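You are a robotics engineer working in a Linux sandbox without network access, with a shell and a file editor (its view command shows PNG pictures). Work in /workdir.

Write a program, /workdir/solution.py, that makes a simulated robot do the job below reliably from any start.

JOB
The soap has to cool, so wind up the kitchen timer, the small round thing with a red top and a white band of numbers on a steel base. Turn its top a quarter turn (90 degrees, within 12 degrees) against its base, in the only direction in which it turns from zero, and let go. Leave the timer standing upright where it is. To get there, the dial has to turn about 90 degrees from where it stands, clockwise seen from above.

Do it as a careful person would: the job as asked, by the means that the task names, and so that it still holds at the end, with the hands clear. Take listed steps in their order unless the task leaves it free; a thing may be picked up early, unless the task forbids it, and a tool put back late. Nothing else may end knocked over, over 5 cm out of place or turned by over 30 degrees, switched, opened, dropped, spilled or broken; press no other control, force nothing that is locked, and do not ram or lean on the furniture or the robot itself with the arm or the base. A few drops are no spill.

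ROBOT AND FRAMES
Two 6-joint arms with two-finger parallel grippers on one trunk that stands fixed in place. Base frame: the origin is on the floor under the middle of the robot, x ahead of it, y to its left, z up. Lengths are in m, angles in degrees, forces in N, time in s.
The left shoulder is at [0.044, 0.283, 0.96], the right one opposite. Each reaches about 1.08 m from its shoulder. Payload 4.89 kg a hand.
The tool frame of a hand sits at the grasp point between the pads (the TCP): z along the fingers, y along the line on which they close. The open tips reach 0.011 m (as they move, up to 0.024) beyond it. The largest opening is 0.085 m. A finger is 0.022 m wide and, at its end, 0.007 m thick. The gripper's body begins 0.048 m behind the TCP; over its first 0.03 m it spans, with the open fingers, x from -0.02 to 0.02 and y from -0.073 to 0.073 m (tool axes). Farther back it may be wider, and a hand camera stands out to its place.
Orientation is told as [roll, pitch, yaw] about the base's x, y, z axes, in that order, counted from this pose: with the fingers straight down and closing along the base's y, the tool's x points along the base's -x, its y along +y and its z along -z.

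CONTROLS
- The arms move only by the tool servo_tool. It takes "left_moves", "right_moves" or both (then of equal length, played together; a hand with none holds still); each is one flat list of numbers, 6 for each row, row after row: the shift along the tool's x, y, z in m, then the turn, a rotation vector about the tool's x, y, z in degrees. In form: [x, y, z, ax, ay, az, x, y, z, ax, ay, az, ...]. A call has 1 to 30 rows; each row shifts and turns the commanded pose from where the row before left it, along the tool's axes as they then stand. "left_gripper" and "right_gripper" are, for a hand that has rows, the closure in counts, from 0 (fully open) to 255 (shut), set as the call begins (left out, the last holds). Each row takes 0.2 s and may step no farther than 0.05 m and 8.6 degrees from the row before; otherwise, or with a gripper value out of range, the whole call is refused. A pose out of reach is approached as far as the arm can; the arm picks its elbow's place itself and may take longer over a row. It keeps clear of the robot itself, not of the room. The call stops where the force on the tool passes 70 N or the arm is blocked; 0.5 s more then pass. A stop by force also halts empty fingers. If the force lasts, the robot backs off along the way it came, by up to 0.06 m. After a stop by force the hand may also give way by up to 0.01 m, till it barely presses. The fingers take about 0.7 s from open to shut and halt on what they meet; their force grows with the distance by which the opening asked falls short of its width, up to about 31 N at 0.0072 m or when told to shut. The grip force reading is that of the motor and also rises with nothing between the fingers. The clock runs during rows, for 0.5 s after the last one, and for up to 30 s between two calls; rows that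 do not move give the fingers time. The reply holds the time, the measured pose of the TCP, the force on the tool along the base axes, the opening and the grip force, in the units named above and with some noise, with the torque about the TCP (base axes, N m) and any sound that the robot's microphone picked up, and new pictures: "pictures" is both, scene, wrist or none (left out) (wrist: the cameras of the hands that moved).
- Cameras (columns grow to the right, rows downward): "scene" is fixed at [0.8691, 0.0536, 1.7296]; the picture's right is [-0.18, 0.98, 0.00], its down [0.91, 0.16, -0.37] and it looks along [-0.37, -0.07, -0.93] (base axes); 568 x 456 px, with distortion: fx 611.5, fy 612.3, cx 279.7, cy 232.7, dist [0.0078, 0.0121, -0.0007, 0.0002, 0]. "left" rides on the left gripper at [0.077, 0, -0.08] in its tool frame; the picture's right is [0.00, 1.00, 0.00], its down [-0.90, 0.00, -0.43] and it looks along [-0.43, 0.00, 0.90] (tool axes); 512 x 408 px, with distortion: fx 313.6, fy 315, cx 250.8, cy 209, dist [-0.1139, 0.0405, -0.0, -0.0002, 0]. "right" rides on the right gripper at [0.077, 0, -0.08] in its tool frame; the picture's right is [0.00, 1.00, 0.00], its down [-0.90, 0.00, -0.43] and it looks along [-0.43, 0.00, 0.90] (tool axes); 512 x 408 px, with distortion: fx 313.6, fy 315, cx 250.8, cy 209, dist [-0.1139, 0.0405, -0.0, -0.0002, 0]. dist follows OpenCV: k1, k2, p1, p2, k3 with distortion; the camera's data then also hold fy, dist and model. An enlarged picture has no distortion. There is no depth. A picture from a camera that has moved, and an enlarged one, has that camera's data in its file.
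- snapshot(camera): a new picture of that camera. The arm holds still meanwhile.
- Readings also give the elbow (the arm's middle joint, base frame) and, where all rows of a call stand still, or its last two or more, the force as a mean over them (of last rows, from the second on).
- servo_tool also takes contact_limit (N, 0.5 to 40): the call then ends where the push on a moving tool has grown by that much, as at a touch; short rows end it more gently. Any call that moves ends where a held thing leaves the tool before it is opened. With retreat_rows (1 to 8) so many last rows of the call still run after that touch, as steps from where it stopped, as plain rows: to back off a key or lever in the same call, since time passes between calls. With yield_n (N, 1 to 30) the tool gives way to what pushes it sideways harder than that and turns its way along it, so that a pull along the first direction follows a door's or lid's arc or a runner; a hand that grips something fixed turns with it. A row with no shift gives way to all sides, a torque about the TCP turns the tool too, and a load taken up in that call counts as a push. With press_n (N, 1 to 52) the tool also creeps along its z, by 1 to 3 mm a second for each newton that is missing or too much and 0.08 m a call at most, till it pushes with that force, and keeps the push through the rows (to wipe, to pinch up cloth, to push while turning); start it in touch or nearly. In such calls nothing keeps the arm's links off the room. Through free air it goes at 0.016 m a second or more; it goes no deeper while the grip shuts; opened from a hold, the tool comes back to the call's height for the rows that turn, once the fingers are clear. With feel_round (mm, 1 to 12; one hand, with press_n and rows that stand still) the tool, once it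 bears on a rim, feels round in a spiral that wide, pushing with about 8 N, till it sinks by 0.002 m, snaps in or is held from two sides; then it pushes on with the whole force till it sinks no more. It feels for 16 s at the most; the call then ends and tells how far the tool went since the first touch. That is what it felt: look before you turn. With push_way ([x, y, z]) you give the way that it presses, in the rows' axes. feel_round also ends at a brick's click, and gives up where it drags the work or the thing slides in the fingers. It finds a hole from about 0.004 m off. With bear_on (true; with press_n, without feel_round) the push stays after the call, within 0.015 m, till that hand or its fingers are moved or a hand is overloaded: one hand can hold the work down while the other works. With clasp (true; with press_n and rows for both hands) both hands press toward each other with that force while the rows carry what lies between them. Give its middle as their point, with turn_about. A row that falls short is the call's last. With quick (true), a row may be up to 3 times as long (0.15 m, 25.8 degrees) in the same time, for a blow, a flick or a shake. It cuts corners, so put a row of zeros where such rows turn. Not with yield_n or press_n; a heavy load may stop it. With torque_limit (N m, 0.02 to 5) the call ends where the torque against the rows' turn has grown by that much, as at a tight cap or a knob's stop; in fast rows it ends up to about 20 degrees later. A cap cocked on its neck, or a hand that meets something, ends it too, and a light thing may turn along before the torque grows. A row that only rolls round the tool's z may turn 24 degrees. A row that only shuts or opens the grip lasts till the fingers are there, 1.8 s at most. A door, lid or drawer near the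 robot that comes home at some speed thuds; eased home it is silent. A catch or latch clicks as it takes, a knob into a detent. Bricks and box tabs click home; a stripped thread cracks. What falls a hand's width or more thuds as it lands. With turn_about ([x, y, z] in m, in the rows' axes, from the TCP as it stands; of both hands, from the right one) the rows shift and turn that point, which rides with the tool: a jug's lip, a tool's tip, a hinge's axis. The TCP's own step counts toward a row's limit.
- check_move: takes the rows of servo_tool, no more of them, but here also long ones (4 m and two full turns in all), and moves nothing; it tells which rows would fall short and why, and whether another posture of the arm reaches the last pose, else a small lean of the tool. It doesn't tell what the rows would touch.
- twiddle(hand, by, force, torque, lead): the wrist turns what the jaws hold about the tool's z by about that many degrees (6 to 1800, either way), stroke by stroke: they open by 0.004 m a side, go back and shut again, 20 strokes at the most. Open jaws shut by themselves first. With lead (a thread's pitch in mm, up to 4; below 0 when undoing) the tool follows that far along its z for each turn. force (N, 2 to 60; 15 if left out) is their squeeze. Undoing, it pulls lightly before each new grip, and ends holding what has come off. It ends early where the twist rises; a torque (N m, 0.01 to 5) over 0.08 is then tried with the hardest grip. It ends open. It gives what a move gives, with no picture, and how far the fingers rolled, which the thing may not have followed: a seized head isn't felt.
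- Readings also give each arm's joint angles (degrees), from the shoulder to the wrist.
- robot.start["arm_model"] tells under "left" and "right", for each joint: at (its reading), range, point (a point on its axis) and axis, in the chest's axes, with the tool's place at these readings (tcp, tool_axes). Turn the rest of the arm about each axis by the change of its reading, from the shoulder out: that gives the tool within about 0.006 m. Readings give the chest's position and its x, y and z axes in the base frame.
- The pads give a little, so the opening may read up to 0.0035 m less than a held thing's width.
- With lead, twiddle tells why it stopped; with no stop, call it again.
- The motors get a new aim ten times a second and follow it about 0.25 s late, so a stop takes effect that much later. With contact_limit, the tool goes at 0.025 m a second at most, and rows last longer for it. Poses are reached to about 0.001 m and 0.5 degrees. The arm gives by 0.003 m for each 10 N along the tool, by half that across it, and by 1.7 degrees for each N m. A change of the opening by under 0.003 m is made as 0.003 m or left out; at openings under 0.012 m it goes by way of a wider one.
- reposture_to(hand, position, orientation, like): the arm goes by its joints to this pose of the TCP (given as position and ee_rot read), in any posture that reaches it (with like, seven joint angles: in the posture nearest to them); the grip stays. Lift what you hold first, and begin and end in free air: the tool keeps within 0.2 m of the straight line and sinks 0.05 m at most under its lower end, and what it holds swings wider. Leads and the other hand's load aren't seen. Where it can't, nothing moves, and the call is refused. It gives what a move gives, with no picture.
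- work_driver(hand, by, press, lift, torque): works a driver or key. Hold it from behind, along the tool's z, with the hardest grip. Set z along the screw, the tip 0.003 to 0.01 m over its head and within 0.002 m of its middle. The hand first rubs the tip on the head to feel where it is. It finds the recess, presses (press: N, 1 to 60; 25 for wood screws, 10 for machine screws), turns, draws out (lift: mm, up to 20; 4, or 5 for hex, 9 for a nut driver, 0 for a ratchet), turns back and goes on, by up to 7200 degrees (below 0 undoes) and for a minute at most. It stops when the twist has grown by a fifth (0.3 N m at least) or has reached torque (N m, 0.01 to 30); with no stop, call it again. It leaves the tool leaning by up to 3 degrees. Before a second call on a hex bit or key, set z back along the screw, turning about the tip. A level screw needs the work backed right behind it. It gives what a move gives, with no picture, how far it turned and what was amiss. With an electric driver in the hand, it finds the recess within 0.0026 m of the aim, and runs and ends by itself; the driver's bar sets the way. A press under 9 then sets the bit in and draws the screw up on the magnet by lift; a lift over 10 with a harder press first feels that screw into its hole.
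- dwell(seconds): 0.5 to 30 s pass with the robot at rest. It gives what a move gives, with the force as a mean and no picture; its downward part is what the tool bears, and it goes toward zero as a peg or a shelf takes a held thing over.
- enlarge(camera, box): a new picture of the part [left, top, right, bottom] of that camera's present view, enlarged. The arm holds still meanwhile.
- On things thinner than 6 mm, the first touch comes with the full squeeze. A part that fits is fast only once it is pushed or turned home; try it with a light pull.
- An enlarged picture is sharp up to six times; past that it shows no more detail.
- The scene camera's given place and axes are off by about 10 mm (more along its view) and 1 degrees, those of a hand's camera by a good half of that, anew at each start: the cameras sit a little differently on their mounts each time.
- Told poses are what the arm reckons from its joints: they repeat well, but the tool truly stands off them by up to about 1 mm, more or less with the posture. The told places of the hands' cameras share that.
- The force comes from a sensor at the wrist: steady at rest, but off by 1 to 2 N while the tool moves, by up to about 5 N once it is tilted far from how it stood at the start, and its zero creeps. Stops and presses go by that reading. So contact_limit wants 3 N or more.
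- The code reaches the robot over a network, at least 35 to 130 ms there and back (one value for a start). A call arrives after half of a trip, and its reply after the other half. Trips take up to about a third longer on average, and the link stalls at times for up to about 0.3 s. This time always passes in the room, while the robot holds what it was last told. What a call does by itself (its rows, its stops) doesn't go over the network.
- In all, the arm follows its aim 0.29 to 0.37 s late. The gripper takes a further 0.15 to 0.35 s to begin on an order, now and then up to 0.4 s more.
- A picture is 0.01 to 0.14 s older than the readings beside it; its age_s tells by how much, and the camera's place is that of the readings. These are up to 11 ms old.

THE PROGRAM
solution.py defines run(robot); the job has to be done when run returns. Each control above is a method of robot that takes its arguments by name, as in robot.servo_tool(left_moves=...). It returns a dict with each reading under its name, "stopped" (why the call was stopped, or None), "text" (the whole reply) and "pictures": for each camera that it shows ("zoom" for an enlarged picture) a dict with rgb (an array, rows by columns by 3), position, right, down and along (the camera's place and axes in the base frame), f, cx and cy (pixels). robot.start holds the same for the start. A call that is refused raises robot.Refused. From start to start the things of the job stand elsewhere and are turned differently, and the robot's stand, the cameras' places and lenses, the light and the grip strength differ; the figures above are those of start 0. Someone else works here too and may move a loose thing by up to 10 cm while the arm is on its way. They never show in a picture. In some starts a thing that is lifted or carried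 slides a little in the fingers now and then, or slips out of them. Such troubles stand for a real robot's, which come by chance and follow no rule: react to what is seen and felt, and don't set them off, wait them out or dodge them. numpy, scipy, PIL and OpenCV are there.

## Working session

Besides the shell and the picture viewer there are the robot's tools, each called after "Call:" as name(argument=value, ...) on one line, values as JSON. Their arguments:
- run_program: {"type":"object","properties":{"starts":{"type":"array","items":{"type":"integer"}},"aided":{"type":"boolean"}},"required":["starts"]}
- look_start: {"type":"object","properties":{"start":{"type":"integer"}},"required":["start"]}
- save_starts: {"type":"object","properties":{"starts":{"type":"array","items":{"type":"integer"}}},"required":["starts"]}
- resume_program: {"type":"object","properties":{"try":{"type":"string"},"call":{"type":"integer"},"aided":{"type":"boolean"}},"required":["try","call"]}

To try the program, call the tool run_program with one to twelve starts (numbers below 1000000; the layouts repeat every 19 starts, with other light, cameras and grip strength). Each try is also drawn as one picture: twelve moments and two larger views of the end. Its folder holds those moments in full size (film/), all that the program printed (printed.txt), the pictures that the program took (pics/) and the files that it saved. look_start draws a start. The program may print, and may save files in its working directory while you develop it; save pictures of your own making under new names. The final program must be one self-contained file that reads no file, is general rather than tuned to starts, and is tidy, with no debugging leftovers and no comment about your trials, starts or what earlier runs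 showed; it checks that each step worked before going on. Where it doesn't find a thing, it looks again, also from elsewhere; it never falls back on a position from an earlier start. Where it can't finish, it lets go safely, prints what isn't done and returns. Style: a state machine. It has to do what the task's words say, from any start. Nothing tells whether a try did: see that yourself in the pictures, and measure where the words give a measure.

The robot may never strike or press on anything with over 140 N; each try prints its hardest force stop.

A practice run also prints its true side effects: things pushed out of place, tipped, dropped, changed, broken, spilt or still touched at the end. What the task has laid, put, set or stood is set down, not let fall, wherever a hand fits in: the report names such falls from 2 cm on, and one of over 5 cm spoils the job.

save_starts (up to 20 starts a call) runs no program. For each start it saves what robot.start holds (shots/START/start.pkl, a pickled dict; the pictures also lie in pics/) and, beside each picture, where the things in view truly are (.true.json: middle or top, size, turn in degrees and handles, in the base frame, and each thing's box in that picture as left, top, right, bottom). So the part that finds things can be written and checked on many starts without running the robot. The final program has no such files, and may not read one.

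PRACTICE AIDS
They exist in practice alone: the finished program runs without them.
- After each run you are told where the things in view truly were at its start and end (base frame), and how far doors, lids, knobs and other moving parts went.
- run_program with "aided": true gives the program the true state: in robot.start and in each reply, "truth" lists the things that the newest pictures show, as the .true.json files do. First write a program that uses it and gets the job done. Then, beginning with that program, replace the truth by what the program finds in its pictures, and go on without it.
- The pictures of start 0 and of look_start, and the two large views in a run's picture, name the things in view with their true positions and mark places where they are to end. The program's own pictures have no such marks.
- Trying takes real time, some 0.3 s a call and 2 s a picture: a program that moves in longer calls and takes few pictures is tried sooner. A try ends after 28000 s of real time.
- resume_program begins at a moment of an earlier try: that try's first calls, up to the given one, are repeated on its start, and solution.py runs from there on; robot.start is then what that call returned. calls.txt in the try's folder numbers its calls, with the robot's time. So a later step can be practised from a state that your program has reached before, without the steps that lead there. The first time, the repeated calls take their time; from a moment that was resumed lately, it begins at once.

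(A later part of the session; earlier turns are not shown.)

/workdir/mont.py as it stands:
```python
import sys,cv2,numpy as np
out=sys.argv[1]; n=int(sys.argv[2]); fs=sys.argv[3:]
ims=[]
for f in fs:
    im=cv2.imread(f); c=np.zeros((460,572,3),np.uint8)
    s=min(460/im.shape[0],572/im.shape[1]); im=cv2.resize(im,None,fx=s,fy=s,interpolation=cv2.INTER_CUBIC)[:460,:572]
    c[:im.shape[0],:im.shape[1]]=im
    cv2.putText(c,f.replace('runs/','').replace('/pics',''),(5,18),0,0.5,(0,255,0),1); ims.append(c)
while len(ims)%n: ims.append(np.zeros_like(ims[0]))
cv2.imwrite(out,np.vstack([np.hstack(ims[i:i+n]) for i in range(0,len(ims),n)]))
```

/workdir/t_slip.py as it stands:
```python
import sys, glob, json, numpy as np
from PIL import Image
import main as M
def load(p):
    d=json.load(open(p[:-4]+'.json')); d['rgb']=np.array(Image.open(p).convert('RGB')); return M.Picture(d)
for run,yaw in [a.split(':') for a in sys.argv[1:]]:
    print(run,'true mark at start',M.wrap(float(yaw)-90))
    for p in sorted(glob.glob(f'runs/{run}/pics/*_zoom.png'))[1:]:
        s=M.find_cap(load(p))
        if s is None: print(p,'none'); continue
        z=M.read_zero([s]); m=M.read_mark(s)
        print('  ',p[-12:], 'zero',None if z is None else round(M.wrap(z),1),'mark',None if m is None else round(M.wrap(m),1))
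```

```bash
cd /workdir && python3 t_slip.py 013_start7745:0 013_start3301:0 012_start202:0; ls runs/013_start7745/pics/*.png runs/013_start7745/film | tr '\n' ' '
```

```text
013_start7745 true mark at start -90.0
   006_zoom.png zero 76.0 mark None
   010_zoom.png zero 75.5 mark None
   013_zoom.png zero 75.5 mark 75.8
   017_zoom.png zero 75.5 mark None
   020_zoom.png zero 75.5 mark None
   031_zoom.png zero 1.5 mark 75.0
   035_zoom.png zero 1.5 mark None
   038_zoom.png zero 2.0 mark 75.0
   042_zoom.png zero 2.5 mark None
   045_zoom.png zero 3.0 mark None
   056_zoom.png zero -16.0 mark None
   060_zoom.png zero -15.5 mark 75.5
013_start3301 true mark at start -90.0
   007_zoom.png zero 132.5 mark None
   010_zoom.png zero 132.5 mark 132.2
   014_zoom.png zero 132.5 mark None
   017_zoom.png zero 132.5 mark None
   028_zoom.png zero 51.0 mark 132.2
   032_zoom.png zero 51.5 mark None
   035_zoom.png zero 51.5 mark 132.2
   039_zoom.png zero 52.0 mark None
   042_zoom.png zero 52.5 mark None
   053_zoom.png zero 43.0 mark None
   057_zoom.png zero 43.0 mark 132.2
012_start202 true mark at start -90.0
   007_zoom.png zero 76.0 mark None
   010_zoom.png zero 76.0 mark None
   013_zoom.png zero 75.5 mark 75.8
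   017_zoom.png zero 75.5 mark None
   020_zoom.png zero 76.0 mark None
   031_zoom.png zero -16.5 mark 75.8
runs/013_start7745/pics/000_left.png runs/013_start7745/pics/000_right.png runs/013_start7745/pics/000_scene.png runs/013_start7745/pics/001_scene.png runs/013_start7745/pics/002_zoom.png runs/013_start7745/pics/005_left.png runs/013_start7745/pics/006_zoom.png runs/013_start7745/pics/009_left.png runs/013_start7745/pics/010_zoom.png runs/013_start7745/pics/012_left.png runs/013_start7745/pics/013_zoom.png runs/013_start7745/pics/016_left.png runs/013_start7745/pics/017_zoom.png runs/013_start7745/pics/019_left.png runs/013_start7745/pics/020_zoom.png runs/013_start7745/pics/025_left.png runs/013_start7745/pics/030_left.png runs/013_start7745/pics/031_zoom.png runs/013_start7745/pics/034_left.png runs/013_start7745/pics/035_zoom.png runs/013_start7745/pics/037_left.png runs/013_start7745/pics/038_zoom.png runs/013_start7745/pics/041_left.png runs/013_start7745/pics/042_zoom.png runs/013_start7745/pics/044_left.png runs/013_start7745/pics/045_zoom.png runs/013_start7745/pics/050_left.png runs/013_start7745/pics/055_left.png runs/013_start7745/pics/056_zoom.png runs/013_start7745/pics/059_left.png runs/013_start7745/pics/060_zoom.png  runs/013_start7745/film: 00_0s.png 01_0s.png 02_6s.png 03_11s.png 04_17s.png 05_27s.png 06_38s.png 07_43s.png 08_51s.png 09_58s.png 10_64s.png 11_64s.png 
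```

View /workdir/runs/013_start7745/film.png

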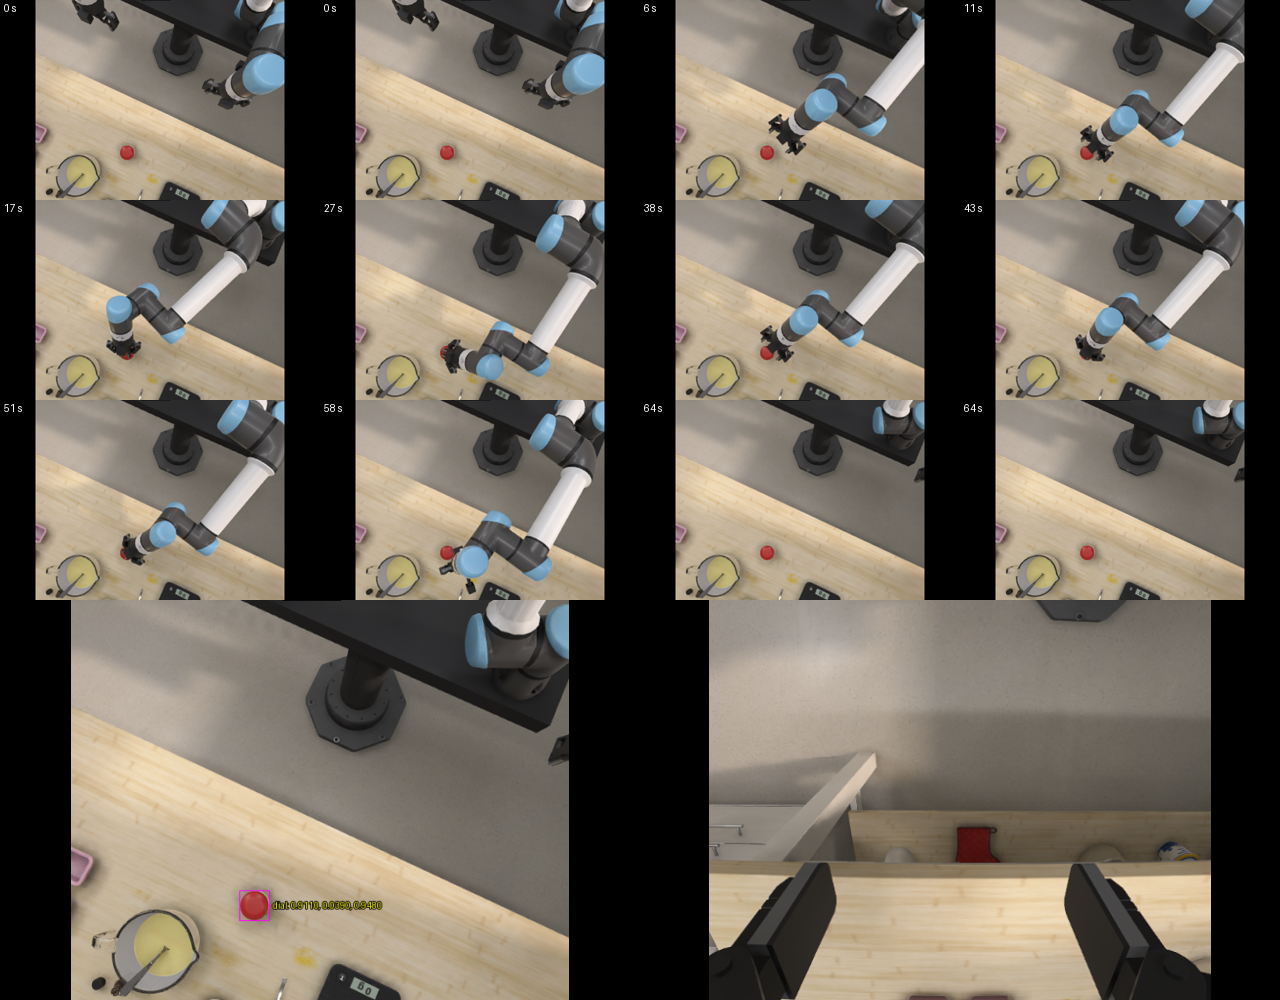

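Call:
run_program(starts=[1019,1038,1057,1076,1095,1114,1021,1040,1022,1041,1025,1023], aided=false)

```text
start 1019: the program ran to its end; ended at 35 s after 25 calls; force stops 0; side effects: none; picture: runs/014_start1019/film.png
truly, at the start (base frame, m): dial middle [0.911, 0.039, 0.948], turned to 0.0 degrees (shut 0.0, open 355.0); kitchen timer middle [0.911, 0.039, 0.917], turned 166.0 degrees
truly, at the end (base frame, m): dial middle [0.911, 0.039, 0.948], turned to 90.7 degrees (shut 0.0, open 355.0)
truly, parts that move: dial turns from 0 (shut) to 355 (open) degrees: 0 at the start, 0 to 91.6 on the way, 90.7 at the end; kitchen scale tare button slides from 0 (shut) to 2 (open) mm: -0 at the start, -0 to -0 on the way, -0 at the end
FIND: the scene camera sees the timer at [0.911 0.045 0.957]
SURVEY: the top is at [0.9103 0.039  0.9584]; the left hand will turn it by 93 degrees, leaning by 35
WIND: the hand turned 93 degrees, pushing with 27 N
READ: the dial stands at 90.8 degrees
Done: the timer is wound to 90 degrees.

start 1038: the program ran to its end; ended at 34 s after 25 calls; force stops 0; side effects: none; picture: runs/014_start1038/film.png
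truly, at the start (base frame, m): dial middle [0.911, 0.039, 0.948], turned to 0.0 degrees (shut 0.0, open 355.0); kitchen timer middle [0.911, 0.039, 0.917], turned 166.0 degrees
truly, at the end (base frame, m): dial middle [0.911, 0.039, 0.948], turned to 89.4 degrees (shut 0.0, open 355.0)
truly, parts that move: dial turns from 0 (shut) to 355 (open) degrees: 0 at the start, 0 to 90.2 on the way, 89.4 at the end; kitchen scale tare button slides from 0 (shut) to 2 (open) mm: -0 at the start, -0 to -0 on the way, -0 at the end
FIND: the scene camera sees the timer at [0.922 0.047 0.97 ]
SURVEY: the top is at [0.9107 0.0386 0.9593]; the left hand will turn it by 93 degrees, leaning by 35
WIND: the hand turned 93 degrees, pushing with 28 N
READ: the dial stands at 89.2 degrees
Done: the timer is wound to 89 degrees.

start 1057: the program ran to its end; ended at 33 s after 25 calls; force stops 0; side effects: none; picture: runs/014_start1057/film.png
truly, at the start (base frame, m): dial middle [0.911, 0.039, 0.948], turned to 0.0 degrees (shut 0.0, open 355.0)
truly, at the end (base frame, m): dial middle [0.911, 0.039, 0.948], turned to 91.1 degrees (shut 0.0, open 355.0)
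truly, parts that move: dial turns from 0 (shut) to 355 (open) degrees: 0 at the start, 0 to 92 on the way, 91.1 at the end; kitchen scale tare button slides from 0 (shut) to 2 (open) mm: -0 at the start, -0 to -0 on the way, -0 at the end
FIND: the scene camera sees the timer at [0.909 0.04  0.952]
SURVEY: the top is at [0.9105 0.039  0.9649]; the left hand will turn it by 93 degrees, leaning by 35
WIND: the hand turned 93 degrees, pushing with 27 N
READ: the dial stands at 91.5 degrees
Done: the timer is wound to 91 degrees.

start 1076: the program ran to its end; ended at 63 s after 52 calls; force stops 0; side effects: none; picture: runs/014_start1076/film.png
truly, at the start (base frame, m): dial middle [0.911, 0.039, 0.948], turned to 0.0 degrees (shut 0.0, open 355.0); kitchen scale tare button middle [0.974, 0.28, 0.919], slid to -0.0 (shut 0.0, open 0.002); kitchen scale middle [1.06, 0.335, 0.909], turned -90.0 degrees; kitchen timer middle [0.911, 0.039, 0.917], turned 166.0 degrees
truly, at the end (base frame, m): dial middle [0.911, 0.039, 0.948], turned to 91.3 degrees (shut 0.0, open 355.0)
truly, parts that move: dial turns from 0 (shut) to 355 (open) degrees: 0 at the start, 0 to 92.7 on the way, 91.3 at the end; kitchen scale tare button slides from 0 (shut) to 2 (open) mm: -0 at the start, -0 to -0 on the way, -0 at the end
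FIND: the scene camera sees the timer at [0.904 0.023 0.954]
SURVEY: the top is at [0.9101 0.0391 0.9586]; the left hand will turn it by 93 degrees, leaning by 25
WIND: the hand turned 93 degrees, pushing with 24 N
READ: the dial stands at 77.0 degrees
SURVEY: the top is at [0.91   0.039  0.9586]; the left hand will turn it by 17 degrees, leaning by 25
WIND: the hand turned 17 degrees, pushing with 26 N
READ: the dial stands at 92.0 degrees
Done: the timer is wound to 91 degrees.

start 1095: the program ran to its end; ended at 34 s after 25 calls; force stops 0; side effects: none; picture: runs/014_start1095/film.png
truly, at the start (base frame, m): dial middle [0.911, 0.039, 0.948], turned to 0.0 degrees (shut 0.0, open 355.0); kitchen scale tare button middle [0.974, 0.28, 0.919], slid to -0.0 (shut 0.0, open 0.002)
truly, at the end (base frame, m): dial middle [0.911, 0.039, 0.948], turned to 90.5 degrees (shut 0.0, open 355.0)
truly, parts that move: dial turns from 0 (shut) to 355 (open) degrees: 0 at the start, 0 to 91.4 on the way, 90.5 at the end; kitchen scale tare button slides from 0 (shut) to 2 (open) mm: -0 at the start, -0 to -0 on the way, -0 at the end
FIND: the scene camera sees the timer at [0.925 0.045 0.962]
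SURVEY: the top is at [0.9105 0.0397 0.962 ]; the left hand will turn it by 93 degrees, leaning by 25
WIND: the hand turned 93 degrees, pushing with 26 N
READ: the dial stands at 90.0 degrees
Done: the timer is wound to 90 degrees.

start 1114: the program ran to its end; ended at 98 s after 76 calls; force stops 0; side effects: none; picture: runs/014_start1114/film.png
truly, at the start (base frame, m): dial middle [0.911, 0.039, 0.948], turned to 0.0 degrees (shut 0.0, open 355.0); kitchen scale tare button middle [0.974, 0.28, 0.919], slid to -0.0 (shut 0.0, open 0.002); kitchen timer middle [0.911, 0.039, 0.917], turned 166.0 degrees
truly, at the end (base frame, m): dial middle [0.912, 0.039, 0.948], turned to 89.3 degrees (shut 0.0, open 355.0)
truly, parts that move: dial turns from 0 (shut) to 355 (open) degrees: 0 at the start, 0 to 90.7 on the way, 89.3 at the end; kitchen scale tare button slides from 0 (shut) to 2 (open) mm: -0 at the start, -0 to -0 on the way, -0 at the end
FIND: the scene camera sees the timer at [0.892 0.037 0.944]
SURVEY: the top is at [0.9116 0.0384 0.9569]; the left hand will turn it by 93 degrees, leaning by 35
WIND: the hand turned 93 degrees, pushing with 26 N
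READ: the dial stands at 86.0 degrees
SURVEY: the top is at [0.9123 0.0387 0.9571]; the left hand will turn it by 8 degrees, leaning by 35
WIND: the hand turned 8 degrees, pushing with 24 N
READ: the dial stands at 86.5 degrees
SURVEY: the top is at [0.9121 0.0387 0.9572]; the left hand will turn it by 8 degrees, leaning by 35
WIND: the hand turned 7 degrees, pushing with 30 N
READ: the dial stands at 90.2 degrees
Done: the timer is wound to 90 degrees.

start 1021: the program ran to its end; ended at 32 s after 25 calls; force stops 0; side effects: none; picture: runs/014_start1021/film.png
truly, at the start (base frame, m): dial middle [0.878, -0.081, 0.948], turned to 0.0 degrees (shut 0.0, open 355.0)
truly, at the end (base frame, m): dial middle [0.878, -0.081, 0.948], turned to 91.1 degrees (shut 0.0, open 355.0)
truly, parts that move: dial turns from 0 (shut) to 355 (open) degrees: 0 at the start, 0 to 92 on the way, 91.1 at the end; kitchen scale tare button slides from 0 (shut) to 2 (open) mm: -0 at the start, -0 to -0 on the way, -0 at the end
FIND: the scene camera sees the timer at [ 0.862 -0.067  0.943]
SURVEY: the top is at [ 0.8784 -0.0823  0.9597]; the right hand will turn it by 93 degrees, leaning by 15
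WIND: the hand turned 93 degrees, pushing with 26 N
READ: the dial stands at 91.8 degrees
Done: the timer is wound to 91 degrees.

start 1040: the program ran to its end; ended at 35 s after 28 calls; force stops 0; side effects: none; picture: runs/014_start1040/film.png
truly, at the start (base frame, m): dial middle [0.878, -0.081, 0.948], turned to 0.0 degrees (shut 0.0, open 355.0)
truly, at the end (base frame, m): dial middle [0.878, -0.081, 0.948], turned to 90.9 degrees (shut 0.0, open 355.0)
truly, parts that move: dial turns from 0 (shut) to 355 (open) degrees: 0 at the start, 0 to 91.8 on the way, 90.9 at the end; kitchen scale tare button slides from 0 (shut) to 2 (open) mm: -0 at the start, -0 to -0 on the way, -0 at the end
FIND: the scene camera sees the timer at [ 0.891 -0.091  0.968]
SURVEY: the top is at [ 0.8787 -0.0811  0.9697]; the right hand will turn it by 93 degrees, leaning by 15
WIND: the hand turned 93 degrees, pushing with 26 N
READ: the dial stands at 90.8 degrees
Done: the timer is wound to 90 degrees.

start 1022: the program ran to its end; ended at 70 s after 52 calls; force stops 0; side effects: none; picture: runs/014_start1022/film.png
truly, at the start (base frame, m): dial middle [0.819, 0.086, 0.948], turned to 0.0 degrees (shut 0.0, open 355.0); kitchen timer middle [0.819, 0.086, 0.917], turned -26.0 degrees
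truly, at the end (base frame, m): dial middle [0.819, 0.086, 0.948], turned to 87.0 degrees (shut 0.0, open 355.0)
truly, parts that move: dial turns from 0 (shut) to 355 (open) degrees: 0 at the start, 0 to 88.4 on the way, 87 at the end; kitchen scale tare button slides from 0 (shut) to 2 (open) mm: -0 at the start, -0 to -0 on the way, -0 at the end
FIND: the scene camera sees the timer at [0.834 0.084 0.963]
SURVEY: the top is at [0.8189 0.0871 0.9577]; the left hand will turn it by 93 degrees, leaning by 15
WIND: the hand turned 93 degrees, pushing with 27 N
READ: the dial stands at 1.5 degrees
SURVEY: the top is at [0.8189 0.0869 0.9576]; the left hand will turn it by 93 degrees, leaning by 15
WIND: the hand turned 92 degrees, pushing with 31 N
READ: the dial stands at 88.5 degrees
Done: the timer is wound to 88 degrees.

start 1041: the program ran to its end; ended at 39 s after 28 calls; force stops 0; side effects: none; picture: runs/014_start1041/film.png
truly, at the start (base frame, m): dial middle [0.819, 0.086, 0.948], turned to 0.0 degrees (shut 0.0, open 355.0); kitchen timer middle [0.819, 0.086, 0.917], turned -26.0 degrees
truly, at the end (base frame, m): dial middle [0.819, 0.086, 0.948], turned to 87.4 degrees (shut 0.0, open 355.0)
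truly, parts that move: dial turns from 0 (shut) to 355 (open) degrees: 0 at the start, 0 to 88.8 on the way, 87.4 at the end; kitchen scale tare button slides from 0 (shut) to 2 (open) mm: -0 at the start, -0 to -0 on the way, -0 at the end
FIND: the scene camera sees the timer at [0.828 0.074 0.948]
SURVEY: the top is at [0.8191 0.0869 0.9571]; the left hand will turn it by 93 degrees, leaning by 15
WIND: the hand turned 93 degrees, pushing with 27 N
READ: the dial stands at 88.2 degrees
Done: the timer is wound to 88 degrees.

start 1025: the program ran to its end; ended at 40 s after 31 calls; force stops 0; side effects: none; picture: runs/014_start1025/film.png
truly, at the start (base frame, m): dial middle [0.9, -0.096, 0.948], turned to 0.0 degrees (shut 0.0, open 355.0); kitchen timer middle [0.9, -0.096, 0.917], turned -178.0 degrees
truly, at the end (base frame, m): dial middle [0.9, -0.096, 0.948], turned to 89.4 degrees (shut 0.0, open 355.0)
truly, parts that move: dial turns from 0 (shut) to 355 (open) degrees: 0 at the start, 0 to 90.7 on the way, 89.4 at the end; kitchen scale tare button slides from 0 (shut) to 2 (open) mm: -0 at the start, -0 to -0 on the way, -0 at the end
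FIND: the scene camera sees the timer at [ 0.916 -0.108  0.969]
SURVEY: the top is at [ 0.8998 -0.096   0.9597]; the right hand will turn it by 93 degrees, leaning by 25
WIND: the hand turned 93 degrees, pushing with 27 N
READ: the dial stands at 89.8 degrees
Done: the timer is wound to 89 degrees.

start 1023: the program ran to its end; ended at 40 s after 31 calls; force stops 0; side effects: none; picture: runs/014_start1023/film.png
truly, at the start (base frame, m): dial middle [0.861, 0.16, 0.948], turned to 0.0 degrees (shut 0.0, open 355.0); kitchen timer middle [0.861, 0.16, 0.917], turned 93.0 degrees
truly, at the end (base frame, m): dial middle [0.861, 0.16, 0.948], turned to 91.0 degrees (shut 0.0, open 355.0)
truly, parts that move: dial turns from 0 (shut) to 355 (open) degrees: 0 at the start, 0 to 92.5 on the way, 91 at the end; kitchen scale tare button slides from 0 (shut) to 2 (open) mm: -0 at the start, -0 to -0 on the way, -0 at the end
FIND: the scene camera sees the timer at [0.857 0.141 0.956]
SURVEY: the top is at [0.8609 0.161  0.9614]; the left hand will turn it by 93 degrees, leaning by 15
WIND: the hand turned 93 degrees, pushing with 26 N
READ: the dial stands at 91.2 degrees
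Done: the timer is wound to 91 degrees.
```

```bash
cd /workdir && cmp main.py solution.py && python3 t_slip.py 014_start1022:-26 014_start1076:166 014_start1114:166; ls runs/014_start1022/pics/*.png runs/014_start1022/film | tr '\n' ' '; ls *.py; ls runs | tr '\n' ' '
```

```text
014_start1022 true mark at start -116.0
   006_zoom.png zero -115.5 mark None
   010_zoom.png zero -115.5 mark None
   013_zoom.png zero -115.5 mark None
   017_zoom.png zero -115.0 mark -114.5
   028_zoom.png zero -117.0 mark None
   032_zoom.png zero -116.0 mark -115.0
   035_zoom.png zero -116.5 mark None
   039_zoom.png zero -117.0 mark None
   042_zoom.png zero -116.5 mark None
   046_zoom.png zero -116.5 mark -114.8
   057_zoom.png zero 156.0 mark None
   061_zoom.png zero 157.0 mark -115.0
014_start1076 true mark at start 76.0
   006_zoom.png zero 76.5 mark None
   010_zoom.png zero 76.5 mark None
   013_zoom.png zero 76.5 mark 75.8
   017_zoom.png zero 76.5 mark None
   020_zoom.png zero 76.5 mark None
   031_zoom.png zero -2.0 mark 75.0
   035_zoom.png zero -1.5 mark None
   038_zoom.png zero -1.5 mark 75.0
   042_zoom.png zero -1.0 mark None
   045_zoom.png zero -0.5 mark None
   056_zoom.png zero -16.5 mark None
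   060_zoom.png zero -16.5 mark 75.5
014_start1114 true mark at start 76.0
   007_zoom.png zero 75.5 mark None
   010_zoom.png zero 75.5 mark None
   013_zoom.png zero 75.5 mark 75.0
   017_zoom.png zero 75.5 mark None
   020_zoom.png zero 75.5 mark None
   031_zoom.png zero -11.0 mark 75.0
   035_zoom.png zero -10.5 mark None
   038_zoom.png zero -10.5 mark 75.0
   042_zoom.png zero -10.0 mark None
   045_zoom.png zero -9.5 mark None
   056_zoom.png zero -11.0 mark None
   060_zoom.png zero -10.5 mark 75.5
   063_zoom.png zero -10.0 mark None
   067_zoom.png zero -10.0 mark 74.8
   070_zoom.png zero -9.5 mark None
   074_zoom.png zero -9.5 mark None
   085_zoom.png zero -15.0 mark None
   088_zoom.png zero -15.0 mark 75.2
runs/014_start1022/pics/000_left.png runs/014_start1022/pics/000_right.png runs/014_start1022/pics/000_scene.png runs/014_start1022/pics/001_scene.png runs/014_start1022/pics/002_zoom.png runs/014_start1022/pics/005_left.png runs/014_start1022/pics/006_zoom.png runs/014_start1022/pics/009_left.png runs/014_start1022/pics/010_zoom.png runs/014_start1022/pics/012_left.png runs/014_start1022/pics/013_zoom.png runs/014_start1022/pics/016_left.png runs/014_start1022/pics/017_zoom.png runs/014_start1022/pics/022_left.png runs/014_start1022/pics/027_left.png runs/014_start1022/pics/028_zoom.png runs/014_start1022/pics/031_left.png runs/014_start1022/pics/032_zoom.png runs/014_start1022/pics/034_left.png runs/014_start1022/pics/035_zoom.png runs/014_start1022/pics/038_left.png runs/014_start1022/pics/039_zoom.png runs/014_start1022/pics/041_left.png runs/014_start1022/pics/042_zoom.png runs/014_start1022/pics/045_left.png runs/014_start1022/pics/046_zoom.png runs/014_start1022/pics/051_left.png runs/014_start1022/pics/056_left.png runs/014_start1022/pics/057_zoom.png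 runs/014_start1022/pics/060_left.png runs/014_start1022/pics/061_zoom.png  runs/014_start1022/film: 00_0s.png 01_0s.png 02_7s.png 03_12s.png 04_19s.png 05_25s.png 06_40s.png 07_45s.png 08_51s.png 09_58s.png 10_66s.png 11_70s.png exp1.py
exp2.py
exp3.py
exp4.py
exp5.py
exp6.py
exp7.py
geo.py
geo2.py
kin.py
last.py
lib.py
main.py
mont.py
solution.py
summ.py
t_band.py
t_find.py
t_plan.py
t_slip.py
t_tune.py
t_tune2.py
t_tune3.py
v1.py
v2.py
002_start0 003_start0 004_start0 004_start1 004_start12 004_start18 004_start2 004_start5 004_start8 004_start9 005_start7 006_start12 006_start18 006_start2 006_start5 006_start8 007_start0 007_start12 007_start7 007_start8 008_start0 008_start1 008_start10 008_start14 008_start16 008_start18 008_start3 008_start4 008_start6 008_start7 009_start10 009_start3 010_start10 010_start100 010_start101 010_start102 010_start103 010_start104 010_start14 010_start8 011_start0 011_start1 011_start10 011_start12 011_start18 011_start3 011_start5 011_start7 012_start200 012_start201 012_start202 012_start203 012_start204 012_start205 012_start206 012_start207 012_start208 012_start209 012_start210 012_start211 013_start212 013_start213 013_start214 013_start215 013_start216 013_start217 013_start218 013_start3301 013_start4417 013_start5523 013_start6639 013_start7745 014_start1019 014_start1021 014_start1022 014_start1023 014_start1025 014_start1038 014_start1040 014_start1041 014_start1057 014_start1076 014_start1095 014_start1114 
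```

View /workdir/runs/014_start1022/film.png

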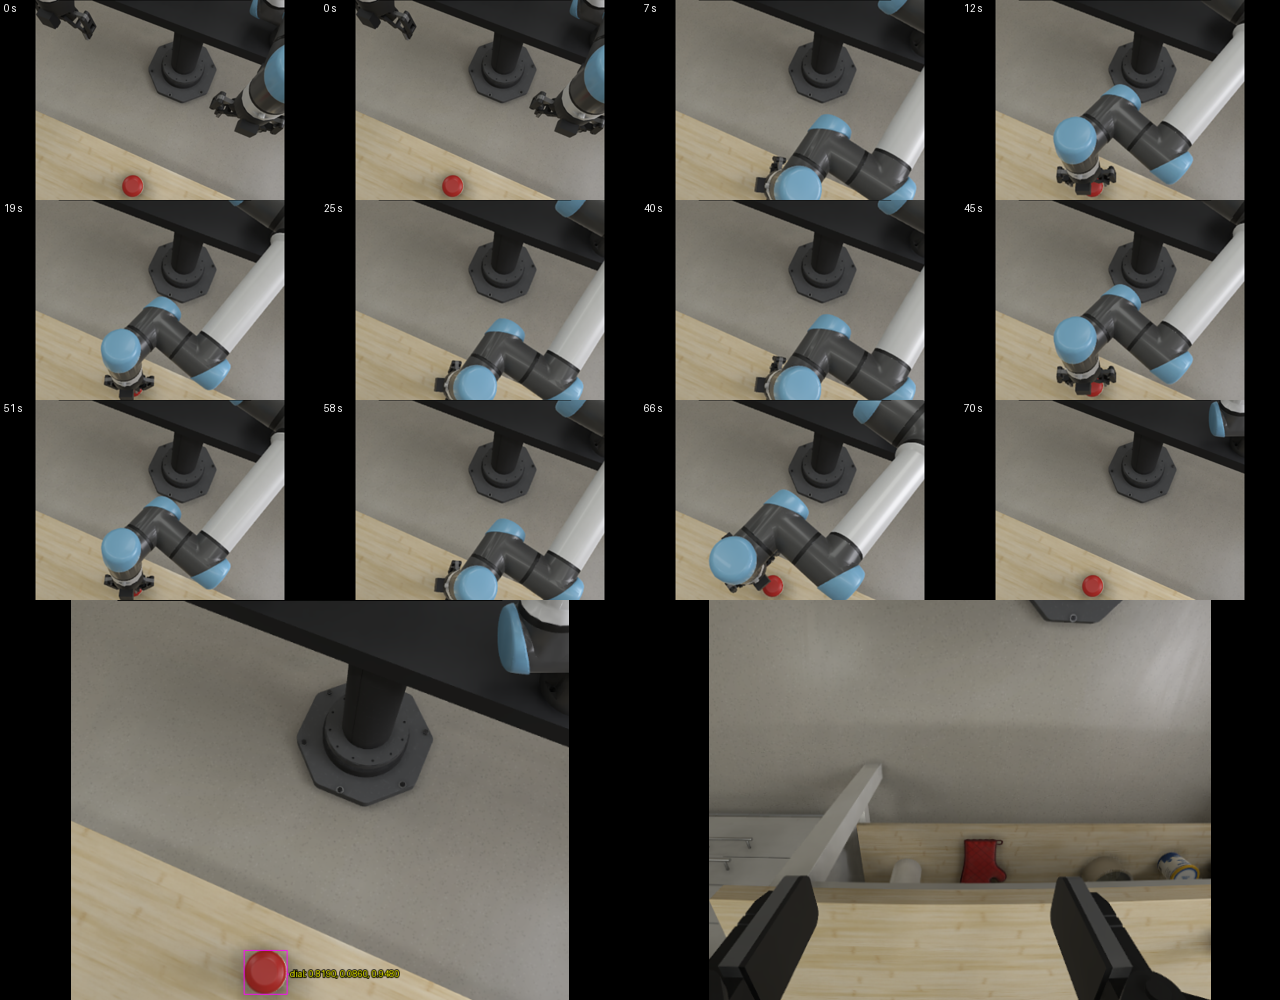

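```bash
cd /workdir && for f in exp3.py exp4.py exp7.py; do echo "=== $f"; cat $f; done | cut -c1-220; for r in 005_start7 006_start12 006_start18 006_start2; do echo "=== $r"; cut -c1-230 runs/$r/printed.txt | head -40; done
```

```text
=== exp3.py
def T(r):
    d={t['name']:t for t in r['truth']}
    return d['dial'],d.get('kitchen timer',{})
def run(robot):
    c=np.array(T(robot.start)[0]['centre'])
    h=min(('left','right'),key=lambda h:abs(robot.start[h+'_position'][1]-c[1]))
    a=Arm(robot,h)
    x,y=c[:2]
    r=a.go([x,y,1.05],rot([0,0,45]),pictures='wrist')
    x,y=T(r)[0]['centre'][:2]
    r=a.go([x,y,1.0],rot([0,0,45]),pictures='wrist')
    x,y=T(r)[0]['centre'][:2]
    r=a.go([x,y,0.959],rot([0,0,45]),step=0.01,contact_limit=5)
    r=a.servo([0]*6*6,grip=255);print(h,'gap',r[h+'_finger_gap'],r[h+'_gripper_force'])
    def sweep(Fs,tag):
        prev=T(a.last)[0]['now'];out=[]
        for F in Fs:
            r=a.servo([0]*6*7+[0,0,0,0,0,2.5]*4+[0]*12,press_n=F)
            n=T(r)[0]['now'];z=r[h+'_position'][2]
            out.append('%dN:%.1f z%.1f'%(F,n-prev,(z-0.9)*1000));prev=n
            if z<0.954:break
        print(tag,' | '.join(out))
    sweep((12,15,18,21,24,27,30,33,36),'A')
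    r=a.servo([0]*6*6,grip=0)
    r=a.go([x,y,1.0],a.pose()[1])
    x,y=T(r)[0]['centre'][:2]
    r=a.go([x,y,0.995],rot([0,0,45]),grip=185)
    r=a.go([x,y,0.97],rot([0,0,45]),step=0.005,contact_limit=4,pictures='wrist');print('touch',r[h+'_position'],r[h+'_finger_gap'],r['stopped'])
    sweep((12,16,20,25,30,35,40,45),'C')
    r=a.servo([0]*6,pictures='wrist');print(r[h+'_finger_gap'])
    r=a.go([x,y,1.06],a.pose()[1])
=== exp4.py
def T(r):
    d={t['name']:t for t in r['truth']}
    return d['dial'],d.get('kitchen timer',{})
def run(robot):
    c=np.array(T(robot.start)[0]['centre'])
    h='left' if c[1]>0 else 'right'
    a=Arm(robot,h)
    x,y=c[:2]
    R=rot([0,0,0]);r=a.go(np.array([x,y,1.04])+0.04*R[:,0],R,grip=170,pictures='wrist')
    print(robot.check_move(**{h+'_moves':[0,0,0.02,0,0,0,-0.3,0,0,0,0,0,0.3,0,0,0,0,0]}))
    print(robot.check_move(**{h+'_moves':[0,0,0.02,0,0,0]}))
    for yaw in (0,60,120,170,60,-60,-120):
        R=rot([0,0,yaw]);r=a.go(np.array([x,y,1.03])+0.04*R[:,0],R,pictures='wrist');a.show(yaw)
        zoom(robot,h,r['pictures'][h],[x,y,0.935],0.045)
=== exp7.py
def truth(hand):
    d={t['name']:t for t in hand.reply['truth']}
    return np.array(d['dial']['centre'][:2]+[0.962]),d
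def carry(w,hand,to,tilt):
    top,_=truth(hand)
    def P(t,z):
        h=hand.heading_to(t);return Pose(np.array([t[0],t[1],z]),orient(lean_towards(h,tilt),h))
    hand.move(P(top,1.03),OPEN);hand.move(P(top,0.948));hand.servo(np.zeros((5,6)),255)
    hand.move(P(top,0.98));hand.move(P(to,0.98));hand.servo(hand.rows_to(P(to,0.947),0.004),contact_limit=4);hand.servo(np.zeros((5,6)),OPEN);hand.rise(0.08)
    print('*** carried',np.round(top,3),'->',np.round(truth(hand)[0],3))
def run(robot):
    w=Winder(robot)
    top,d=truth(w.hands[0]);key=(round(top[0],3),round(top[1],3))
    hand=min(w.hands,key=lambda h:abs(h.model.foot[1]-top[1]))
    def after(name,shift,tilt=0):
        f=getattr(w,name);done=[]
        def g():
            r=f()
            if not done:
                done.append(1);back=hand.pose;t,_=truth(hand)
                for h in w.hands:
                    if h is not hand:h.park()
                carry(w,hand,t+np.append(shift,0),tilt);hand.move(back,OPEN)
            return r
        setattr(w,name,g)
    if key==(0.911,0.039):after('find',(0.085,0.02),50)
    if key==(0.9,-0.096):after('approach',(0.06,0.06),45)
    if key==(0.748,0.021):after('survey',(0.0,-0.09))
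    if key==(0.732,-0.146):after('survey',(0.012,0.008))
    if key==(0.739,0.26):after('survey',(0.0,0.03))
    if key==(0.747,-0.178):after('wind',(0.07,0.07),20)
    if key==(0.737,0.277):w.press=8
    if key==(0.744,0.094):
        f=w.lookouts
        w.lookouts=lambda:(c for i,c in enumerate(f()) if c!='scene')
    w.run()
    print([(t['name'],t['centre'],t.get('size'),t.get('foot_top_z')) for t in w.hand.reply['truth'] if t['name'] in('stirring spoon','microwave','glass measuring jug')])
=== 005_start7
{'stopped': None, 'text': 'left hand would fall short: row 2, 3 (row 2: joint 3 at its end (1 is at the shoulder); short by 0.079 m and 0.0 degrees; another posture of the arm reaches the last pose)', 'left hand would fall short':
{'stopped': None, 'text': 'every row is in reach', 'every row is in reach': '', 'truth': [{'name': 'dial', 'centre': [0.737, 0.277, 0.948], 'moves': 'turns', 'axis': [0.0, 0.0, -1.0], 'pivot': [0.737, 0.277, 0.939], 'now': 0.0, 's
0 t 3.6 [0.6973, 0.2765, 1.0307] [-0.4, -0.3, 0.0] F [0.5, 0.9, 0.4] T [-0.13, 0.07, 0.01] gap 0.0281 0.1 stop None {}
     dial [0.737, 0.277, 0.948] 0.0
     base [0.737, 0.277, 0.917] 111.0 0
60 t 6.0 [0.7165, 0.243, 1.0297] [0.2, -0.3, 60.2] F [-0.4, 0.1, -0.9] T [-0.04, -0.06, 0.01] gap 0.0281 0.1 stop None {}
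     dial [0.737, 0.277, 0.948] 0.0
     base [0.737, 0.277, 0.917] 111.0 0
120 t 8.5 [0.7577, 0.2423, 1.0292] [0.3, 0.0, 120.1] F [0.1, 0.5, -0.2] T [-0.09, -0.01, -0.02] gap 0.0281 0.1 stop None {}
     dial [0.737, 0.277, 0.948] 0.0
     base [0.737, 0.277, 0.917] 111.0 0
170 t 10.7 [0.7762, 0.27, 1.0304] [0.2, 0.1, 169.7] F [0.6, 0.4, -0.3] T [-0.08, 0.09, 0.0] gap 0.0281 0.0 stop None {}
     dial [0.737, 0.277, 0.948] 0.0
     base [0.737, 0.277, 0.917] 111.0 0
60 t 14.3 [0.7165, 0.2423, 1.0298] [-0.2, -0.2, 59.9] F [-0.2, 0.1, 0.2] T [0.0, -0.01, -0.02] gap 0.0281 0.0 stop None {}
     dial [0.737, 0.277, 0.948] 0.0
     base [0.737, 0.277, 0.917] 111.0 0
-60 t 18.2 [0.718, 0.3108, 1.0299] [-0.1, 0.4, -60.0] F [0.3, -0.5, 0.1] T [0.07, 0.05, -0.01] gap 0.0281 0.0 stop None {}
     dial [0.737, 0.277, 0.948] 0.0
     base [0.737, 0.277, 0.917] 111.0 0
-120 t 20.6 [0.7561, 0.3117, 1.0301] [0.1, -0.2, -120.1] F [-0.1, 0.2, -0.1] T [-0.07, -0.03, -0.01] gap 0.0281 0.1 stop None {}
     dial [0.737, 0.277, 0.948] 0.0
     base [0.737, 0.277, 0.917] 111.0 0
=== 006_start12
left 30 26 185 (0, 0) touch 0.9618 end [ 2.000e-04 -1.000e-03  9.615e-01] [0.1, -31.1, -69.4] gap 0.0241 F [-1.6, -1.2, 27.0] dial 89.8 base 0.0 [0. 0. 0.] None
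left 30 26 172 (0, 0) touch 0.9617 end [ 3.000e-04 -6.000e-04  9.611e-01] [0.2, -31.3, -69.3] gap 0.028 F [-2.3, 0.3, 26.1] dial 89.3 base 0.0 [0. 0. 0.] None
left 30 20 178 (0, 0) touch 0.9620 end [4.000e-04 2.000e-04 9.615e-01] [0.1, -31.0, -69.2] gap 0.0234 F [-2.0, -0.3, 21.8] dial 89.1 base 0.0 [0. 0. 0.] None
left 45 26 178 (0, 0.003) touch 0.9618 end [-0.0017 -0.0025  0.9615] [-0.6, -46.5, 21.1] gap 0.0234 F [-4.0, -2.8, 26.9] dial -83.9 base 1.0 [ 0.001 -0.001  0.   ] None
=== 006_start18
right 30 26 185 (0, 0) touch 0.9617 end [8.000e-04 4.000e-04 9.611e-01] [0.1, -31.3, -23.7] gap 0.0212 F [-0.1, 0.3, 27.0] dial 87.6 base -1.0 [0. 0. 0.] None
right 30 26 172 (0, 0) touch 0.9616 end [ 7.000e-04 -6.000e-04  9.609e-01] [0.3, -30.8, -24.1] gap 0.0274 F [-1.6, -3.4, 25.4] dial 87.2 base 0.0 [0. 0. 0.] None
right 30 20 178 (0, 0) touch 0.9616 end [ 1.200e-03 -3.000e-04  9.613e-01] [0.2, -30.8, -24.0] gap 0.0256 F [0.9, -0.6, 19.9] dial 88.8 base 0.0 [0. 0. 0.] None
right 45 26 178 (0, 0.003) touch 0.9617 end [-5.000e-04 -2.100e-03  9.611e-01] [-0.9, -46.1, 66.7] gap 0.0263 F [-4.1, -2.5, 27.7] dial -84.6 base 3.0 [0.002 0.001 0.   ] None
=== 006_start2
right 0 26 185 (0, 0) touch 0.9607 end [ 0.000e+00 -3.000e-04  9.602e-01] [0.0, 0.0, -37.8] gap 0.0239 F [-5.0, -0.2, 26.4] dial 89.4 base 0.0 [0. 0. 0.] None
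right 0 26 185 (0.003, 0) touch 0.9608 end [ 2.000e-04 -4.000e-04  9.599e-01] [0.1, -0.4, -38.0] gap 0.0232 F [-4.1, -2.8, 26.3] dial 84.9 base -2.0 [0.001 0.    0.   ] None
right 30 26 185 (0, 0) touch 0.9610 end [-2.0e-04  6.0e-04  9.6e-01] [-0.2, -30.2, -37.8] gap 0.0228 F [-6.1, 0.6, 25.9] dial 87.8 base 0.0 [0.    0.001 0.   ] None
right 30 26 172 (0, 0) touch 0.9602 end [-3.000e-04  7.000e-04  9.601e-01] [-0.3, -31.3, 51.8] gap 0.026 F [-4.3, 3.3, 25.3] dial -86.5 base 0.0 [ 0.    -0.001  0.   ] None
right 45 26 178 (0, 0.003) touch 0.9603 end [-2.000e-04 -7.000e-04  9.602e-01] [-0.1, -45.3, 52.3] gap 0.0253 F [-7.4, 0.4, 26.4] dial -81.6 base 1.0 [0.001 0.    0.   ] None
```

```bash
cd /workdir && python3 mont.py /tmp/m1022.png 2 runs/014_start1022/pics/022_left.png runs/014_start1022/pics/051_left.png runs/014_start1076/pics/025_left.png runs/012_start200/pics/022_left.png 2>&1 | tail -3; ls runs/012_start200/pics/*left.png runs/014_start1076/pics/*left.png | tr '\n' ' '
```

```text
runs/012_start200/pics/000_left.png runs/012_start200/pics/005_left.png runs/012_start200/pics/009_left.png runs/012_start200/pics/012_left.png runs/012_start200/pics/016_left.png runs/012_start200/pics/022_left.png runs/012_start200/pics/027_left.png runs/012_start200/pics/031_left.png runs/014_start1076/pics/000_left.png runs/014_start1076/pics/005_left.png runs/014_start1076/pics/009_left.png runs/014_start1076/pics/012_left.png runs/014_start1076/pics/016_left.png runs/014_start1076/pics/019_left.png runs/014_start1076/pics/025_left.png runs/014_start1076/pics/030_left.png runs/014_start1076/pics/034_left.png runs/014_start1076/pics/037_left.png runs/014_start1076/pics/041_left.png runs/014_start1076/pics/044_left.png runs/014_start1076/pics/050_left.png runs/014_start1076/pics/055_left.png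 runs/014_start1076/pics/059_left.png 
```

View /tmp/m1022.png

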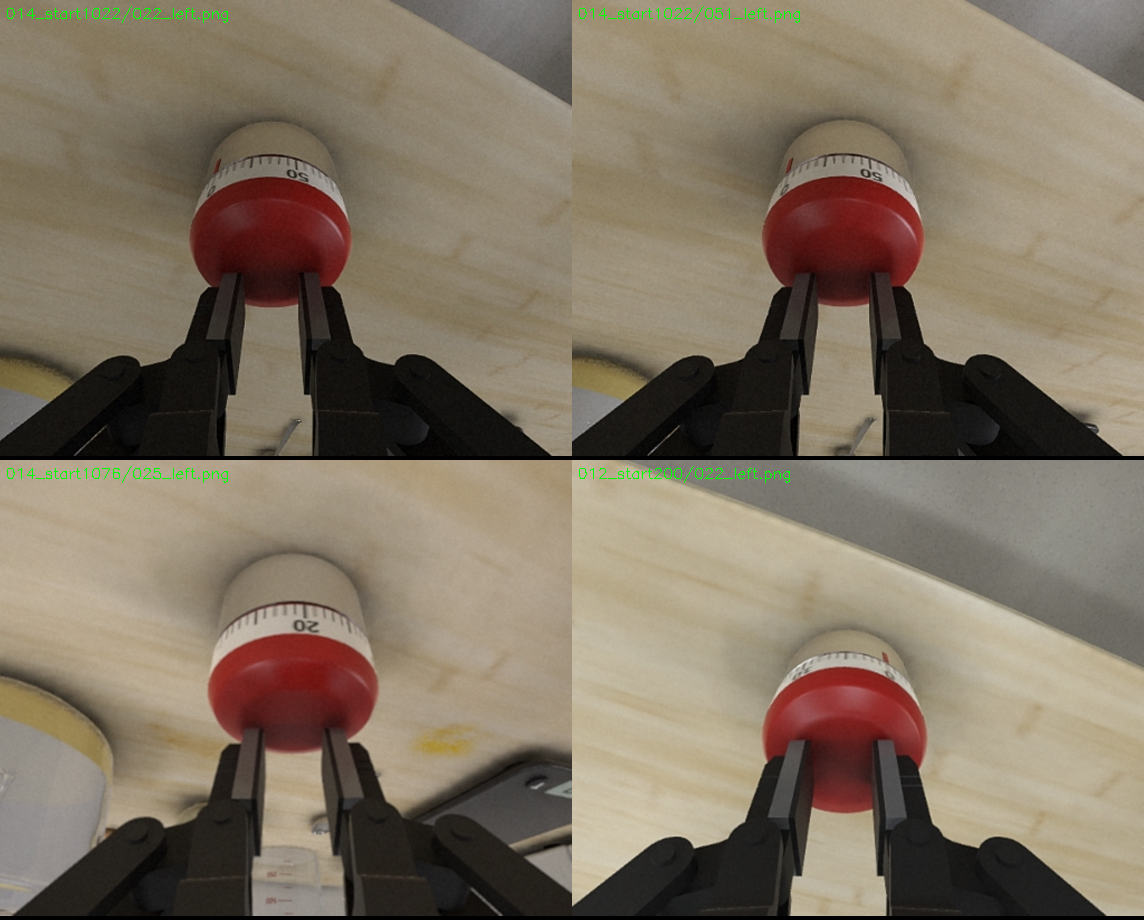

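```bash
cd /workdir && for r in 004_start0 004_start1 004_start2 004_start5 004_start8 004_start9; do echo "== $r"; cut -c1-260 runs/$r/printed.txt | head; done; cat exp5.py | cut -c1-200
```

```text
== 004_start0
left gap 0.0616 30.5
A 12N:4.3 z59.4 | 15N:4.2 z59.2 | 18N:6.5 z58.7 | 21N:9.2 z58.3 | 24N:9.9 z58.1 | 27N:9.8 z57.9 | 30N:9.6 z56.8 | 33N:0.5 z50.9
touch [0.7504, 0.0196, 0.9862] 0.0235 stopped in row 4 (left hand): the force on the tool changed by as much as was asked; the commanded pose now lies on the row's line, as far along as the tool got
C 12N:2.3 z86.0 | 16N:10.0 z85.9 | 20N:9.8 z85.8 | 25N:9.0 z85.6 | 30N:9.7 z85.4 | 35N:9.6 z85.3 | 40N:9.9 z85.2 | 45N:9.5 z84.0
0.0249
== 004_start1
left gap 0.0621 43.7
A 12N:3.8 z59.8 | 15N:4.2 z59.8 | 18N:3.5 z59.6 | 21N:3.5 z59.2 | 24N:7.7 z58.1 | 27N:10.1 z57.5 | 30N:10.1 z57.0 | 33N:9.9 z56.7 | 36N:9.9 z56.5
touch [0.7333, -0.1468, 0.9856] 0.0235 stopped in row 4 (left hand): the force on the tool changed by as much as was asked; the commanded pose now lies on the row's line, as far along as the tool got
C 12N:9.4 z85.5 | 16N:9.7 z85.4 | 20N:10.1 z85.3 | 25N:9.6 z85.4 | 30N:10.1 z85.4 | 35N:10.0 z85.4 | 40N:9.8 z85.3 | 45N:9.7 z85.3
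0.0223
== 004_start2
right gap 0.0621 42.1
A 12N:4.0 z59.3 | 15N:5.1 z59.3 | 18N:2.4 z59.1 | 21N:2.8 z58.6 | 24N:3.8 z57.8 | 27N:9.6 z56.5 | 30N:9.7 z55.9 | 33N:9.8 z55.5 | 36N:10.0 z55.3
touch [0.7297, -0.3391, 0.9846] 0.0237 stopped in row 5 (right hand): the force on the tool changed by as much as was asked; the commanded pose now lies on the row's line, as far along as the tool got
C 12N:1.9 z84.4 | 16N:9.8 z84.2 | 20N:10.0 z84.1 | 25N:9.8 z84.1 | 30N:9.9 z84.2 | 35N:9.9 z84.3 | 40N:9.6 z84.3 | 45N:9.9 z84.2
0.0228
== 004_start5
right gap 0.0 23.7
A 12N:0.0 z119.1 | 15N:0.0 z45.9
touch [0.6923, 0.2129, 0.9666] 0.0231 None
C 12N:0.0 z24.4
0.0237
== 004_start8
left gap 0.0612 22.7
A 12N:8.0 z58.9 | 15N:8.7 z58.6 | 18N:10.2 z57.8 | 21N:9.7 z55.8 | 24N:0.9 z51.4
touch [0.6792, -0.2101, 0.9866] 0.0231 stopped in row 3 (left hand): the force on the tool changed by as much as was asked; the commanded pose now lies on the row's line, as far along as the tool got
C 12N:6.9 z86.3 | 16N:9.2 z86.2 | 20N:10.1 z86.2 | 25N:9.3 z86.1 | 30N:9.7 z86.1 | 35N:9.6 z86.0 | 40N:9.1 z86.1 | 45N:8.7 z56.4
0.086
== 004_start9
left gap 0.0616 33.8
A 12N:4.3 z59.5 | 15N:4.0 z59.2 | 18N:2.6 z58.7 | 21N:8.2 z57.5 | 24N:10.1 z56.7 | 27N:10.1 z56.5 | 30N:9.6 z56.3 | 33N:10.4 z55.8 | 36N:10.0 z51.4
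touch [0.8138, 0.2079, 0.9858] 0.0236 stopped in row 4 (left hand): the force on the tool changed by as much as was asked; the commanded pose now lies on the row's line, as far along as the tool got
C 12N:4.2 z85.6 | 16N:9.4 z85.4 | 20N:9.8 z85.3 | 25N:9.5 z85.2 | 30N:8.8 z85.1 | 35N:9.4 z85.0 | 40N:9.3 z82.2 | 45N:9.2 z85.0
0.0228
def T(r):
    d={t['name']:t for t in r['truth']}
    return d['dial'],d.get('kitchen timer',{})
def run(robot):
    c=np.array(T(robot.start)[0]['centre'])
    h='left' if c[1]>0 else 'right'
    a=Arm(robot,h)
    az=np.degrees(np.arctan2(c[1]-(0.42 if h=='left' else -0.42),c[0]-0.06))
    far=np.hypot(c[1]-(0.42 if h=='left' else -0.42),c[0]-0.06)>0.86
    def pose(xy,z,tilt,yaw):
        R=rot([0,-tilt,yaw]);return np.array([*xy,z])-R@np.array([0.011 if tilt else 0,0,0.024]),R
    cases=[(0,26,185,(0,0)),(0,26,185,(0.003,0)),(30,26,185,(0,0)),(30,26,172,(0,0)),(45,26,178,(0,0.003))]
    if far:cases=[(30,26,185,(0,0)),(30,26,172,(0,0)),(30,20,178,(0,0)),(45,26,178,(0,0.003))]
    a.go(*pose(c[:2],1.05,30,az+45),pictures='wrist')
    for k,(tilt,F,g,off) in enumerate(cases):
        sgn=1 if k<3 else -1
        xy=np.array(T(a.last)[0]['centre'][:2])+off
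        a.go(*pose(xy,0.985,tilt,az+45*sgn),grip=g,pictures='wrist')
        d0,b0=T(a.last);xy=np.array(d0['centre'][:2])+off
        a.go(*pose(xy,0.972,tilt,az+45*sgn))
        r=a.go(*pose(xy,0.952,tilt,az+45*sgn),step=0.005,contact_limit=4)
        p,R=a.pose();tip=np.array([0.011 if tilt else 0,0,0.024]);z0=(p+R@tip)[2]
        down=R.T@[0,0,-1]
        rows=[0]*6*7+[0,0,0,*map(float,down*5*sgn)]*18+[0]*12
        r=a.servo(rows,press_n=F,push_way=[float(x) for x in down],turn_about=[float(x) for x in R.T@(np.array([*xy,z0])-p)],pictures='wrist')
        d1,b1=T(r);p,R=a.pose()
        print(h,tilt,F,g,off,'touch %.4f'%z0,'end',np.round(p+R@tip-[*xy,0],4),r[h+'_ee_rot'],'gap',r[h+'_finger_gap'],'F',r[h+'_ft_force'],'dial %.1f'%(d1['now']-d0['now']),'base',b1.get('yaw',0)-b0.
        a.go(p+[0,0,0.025],R)
```

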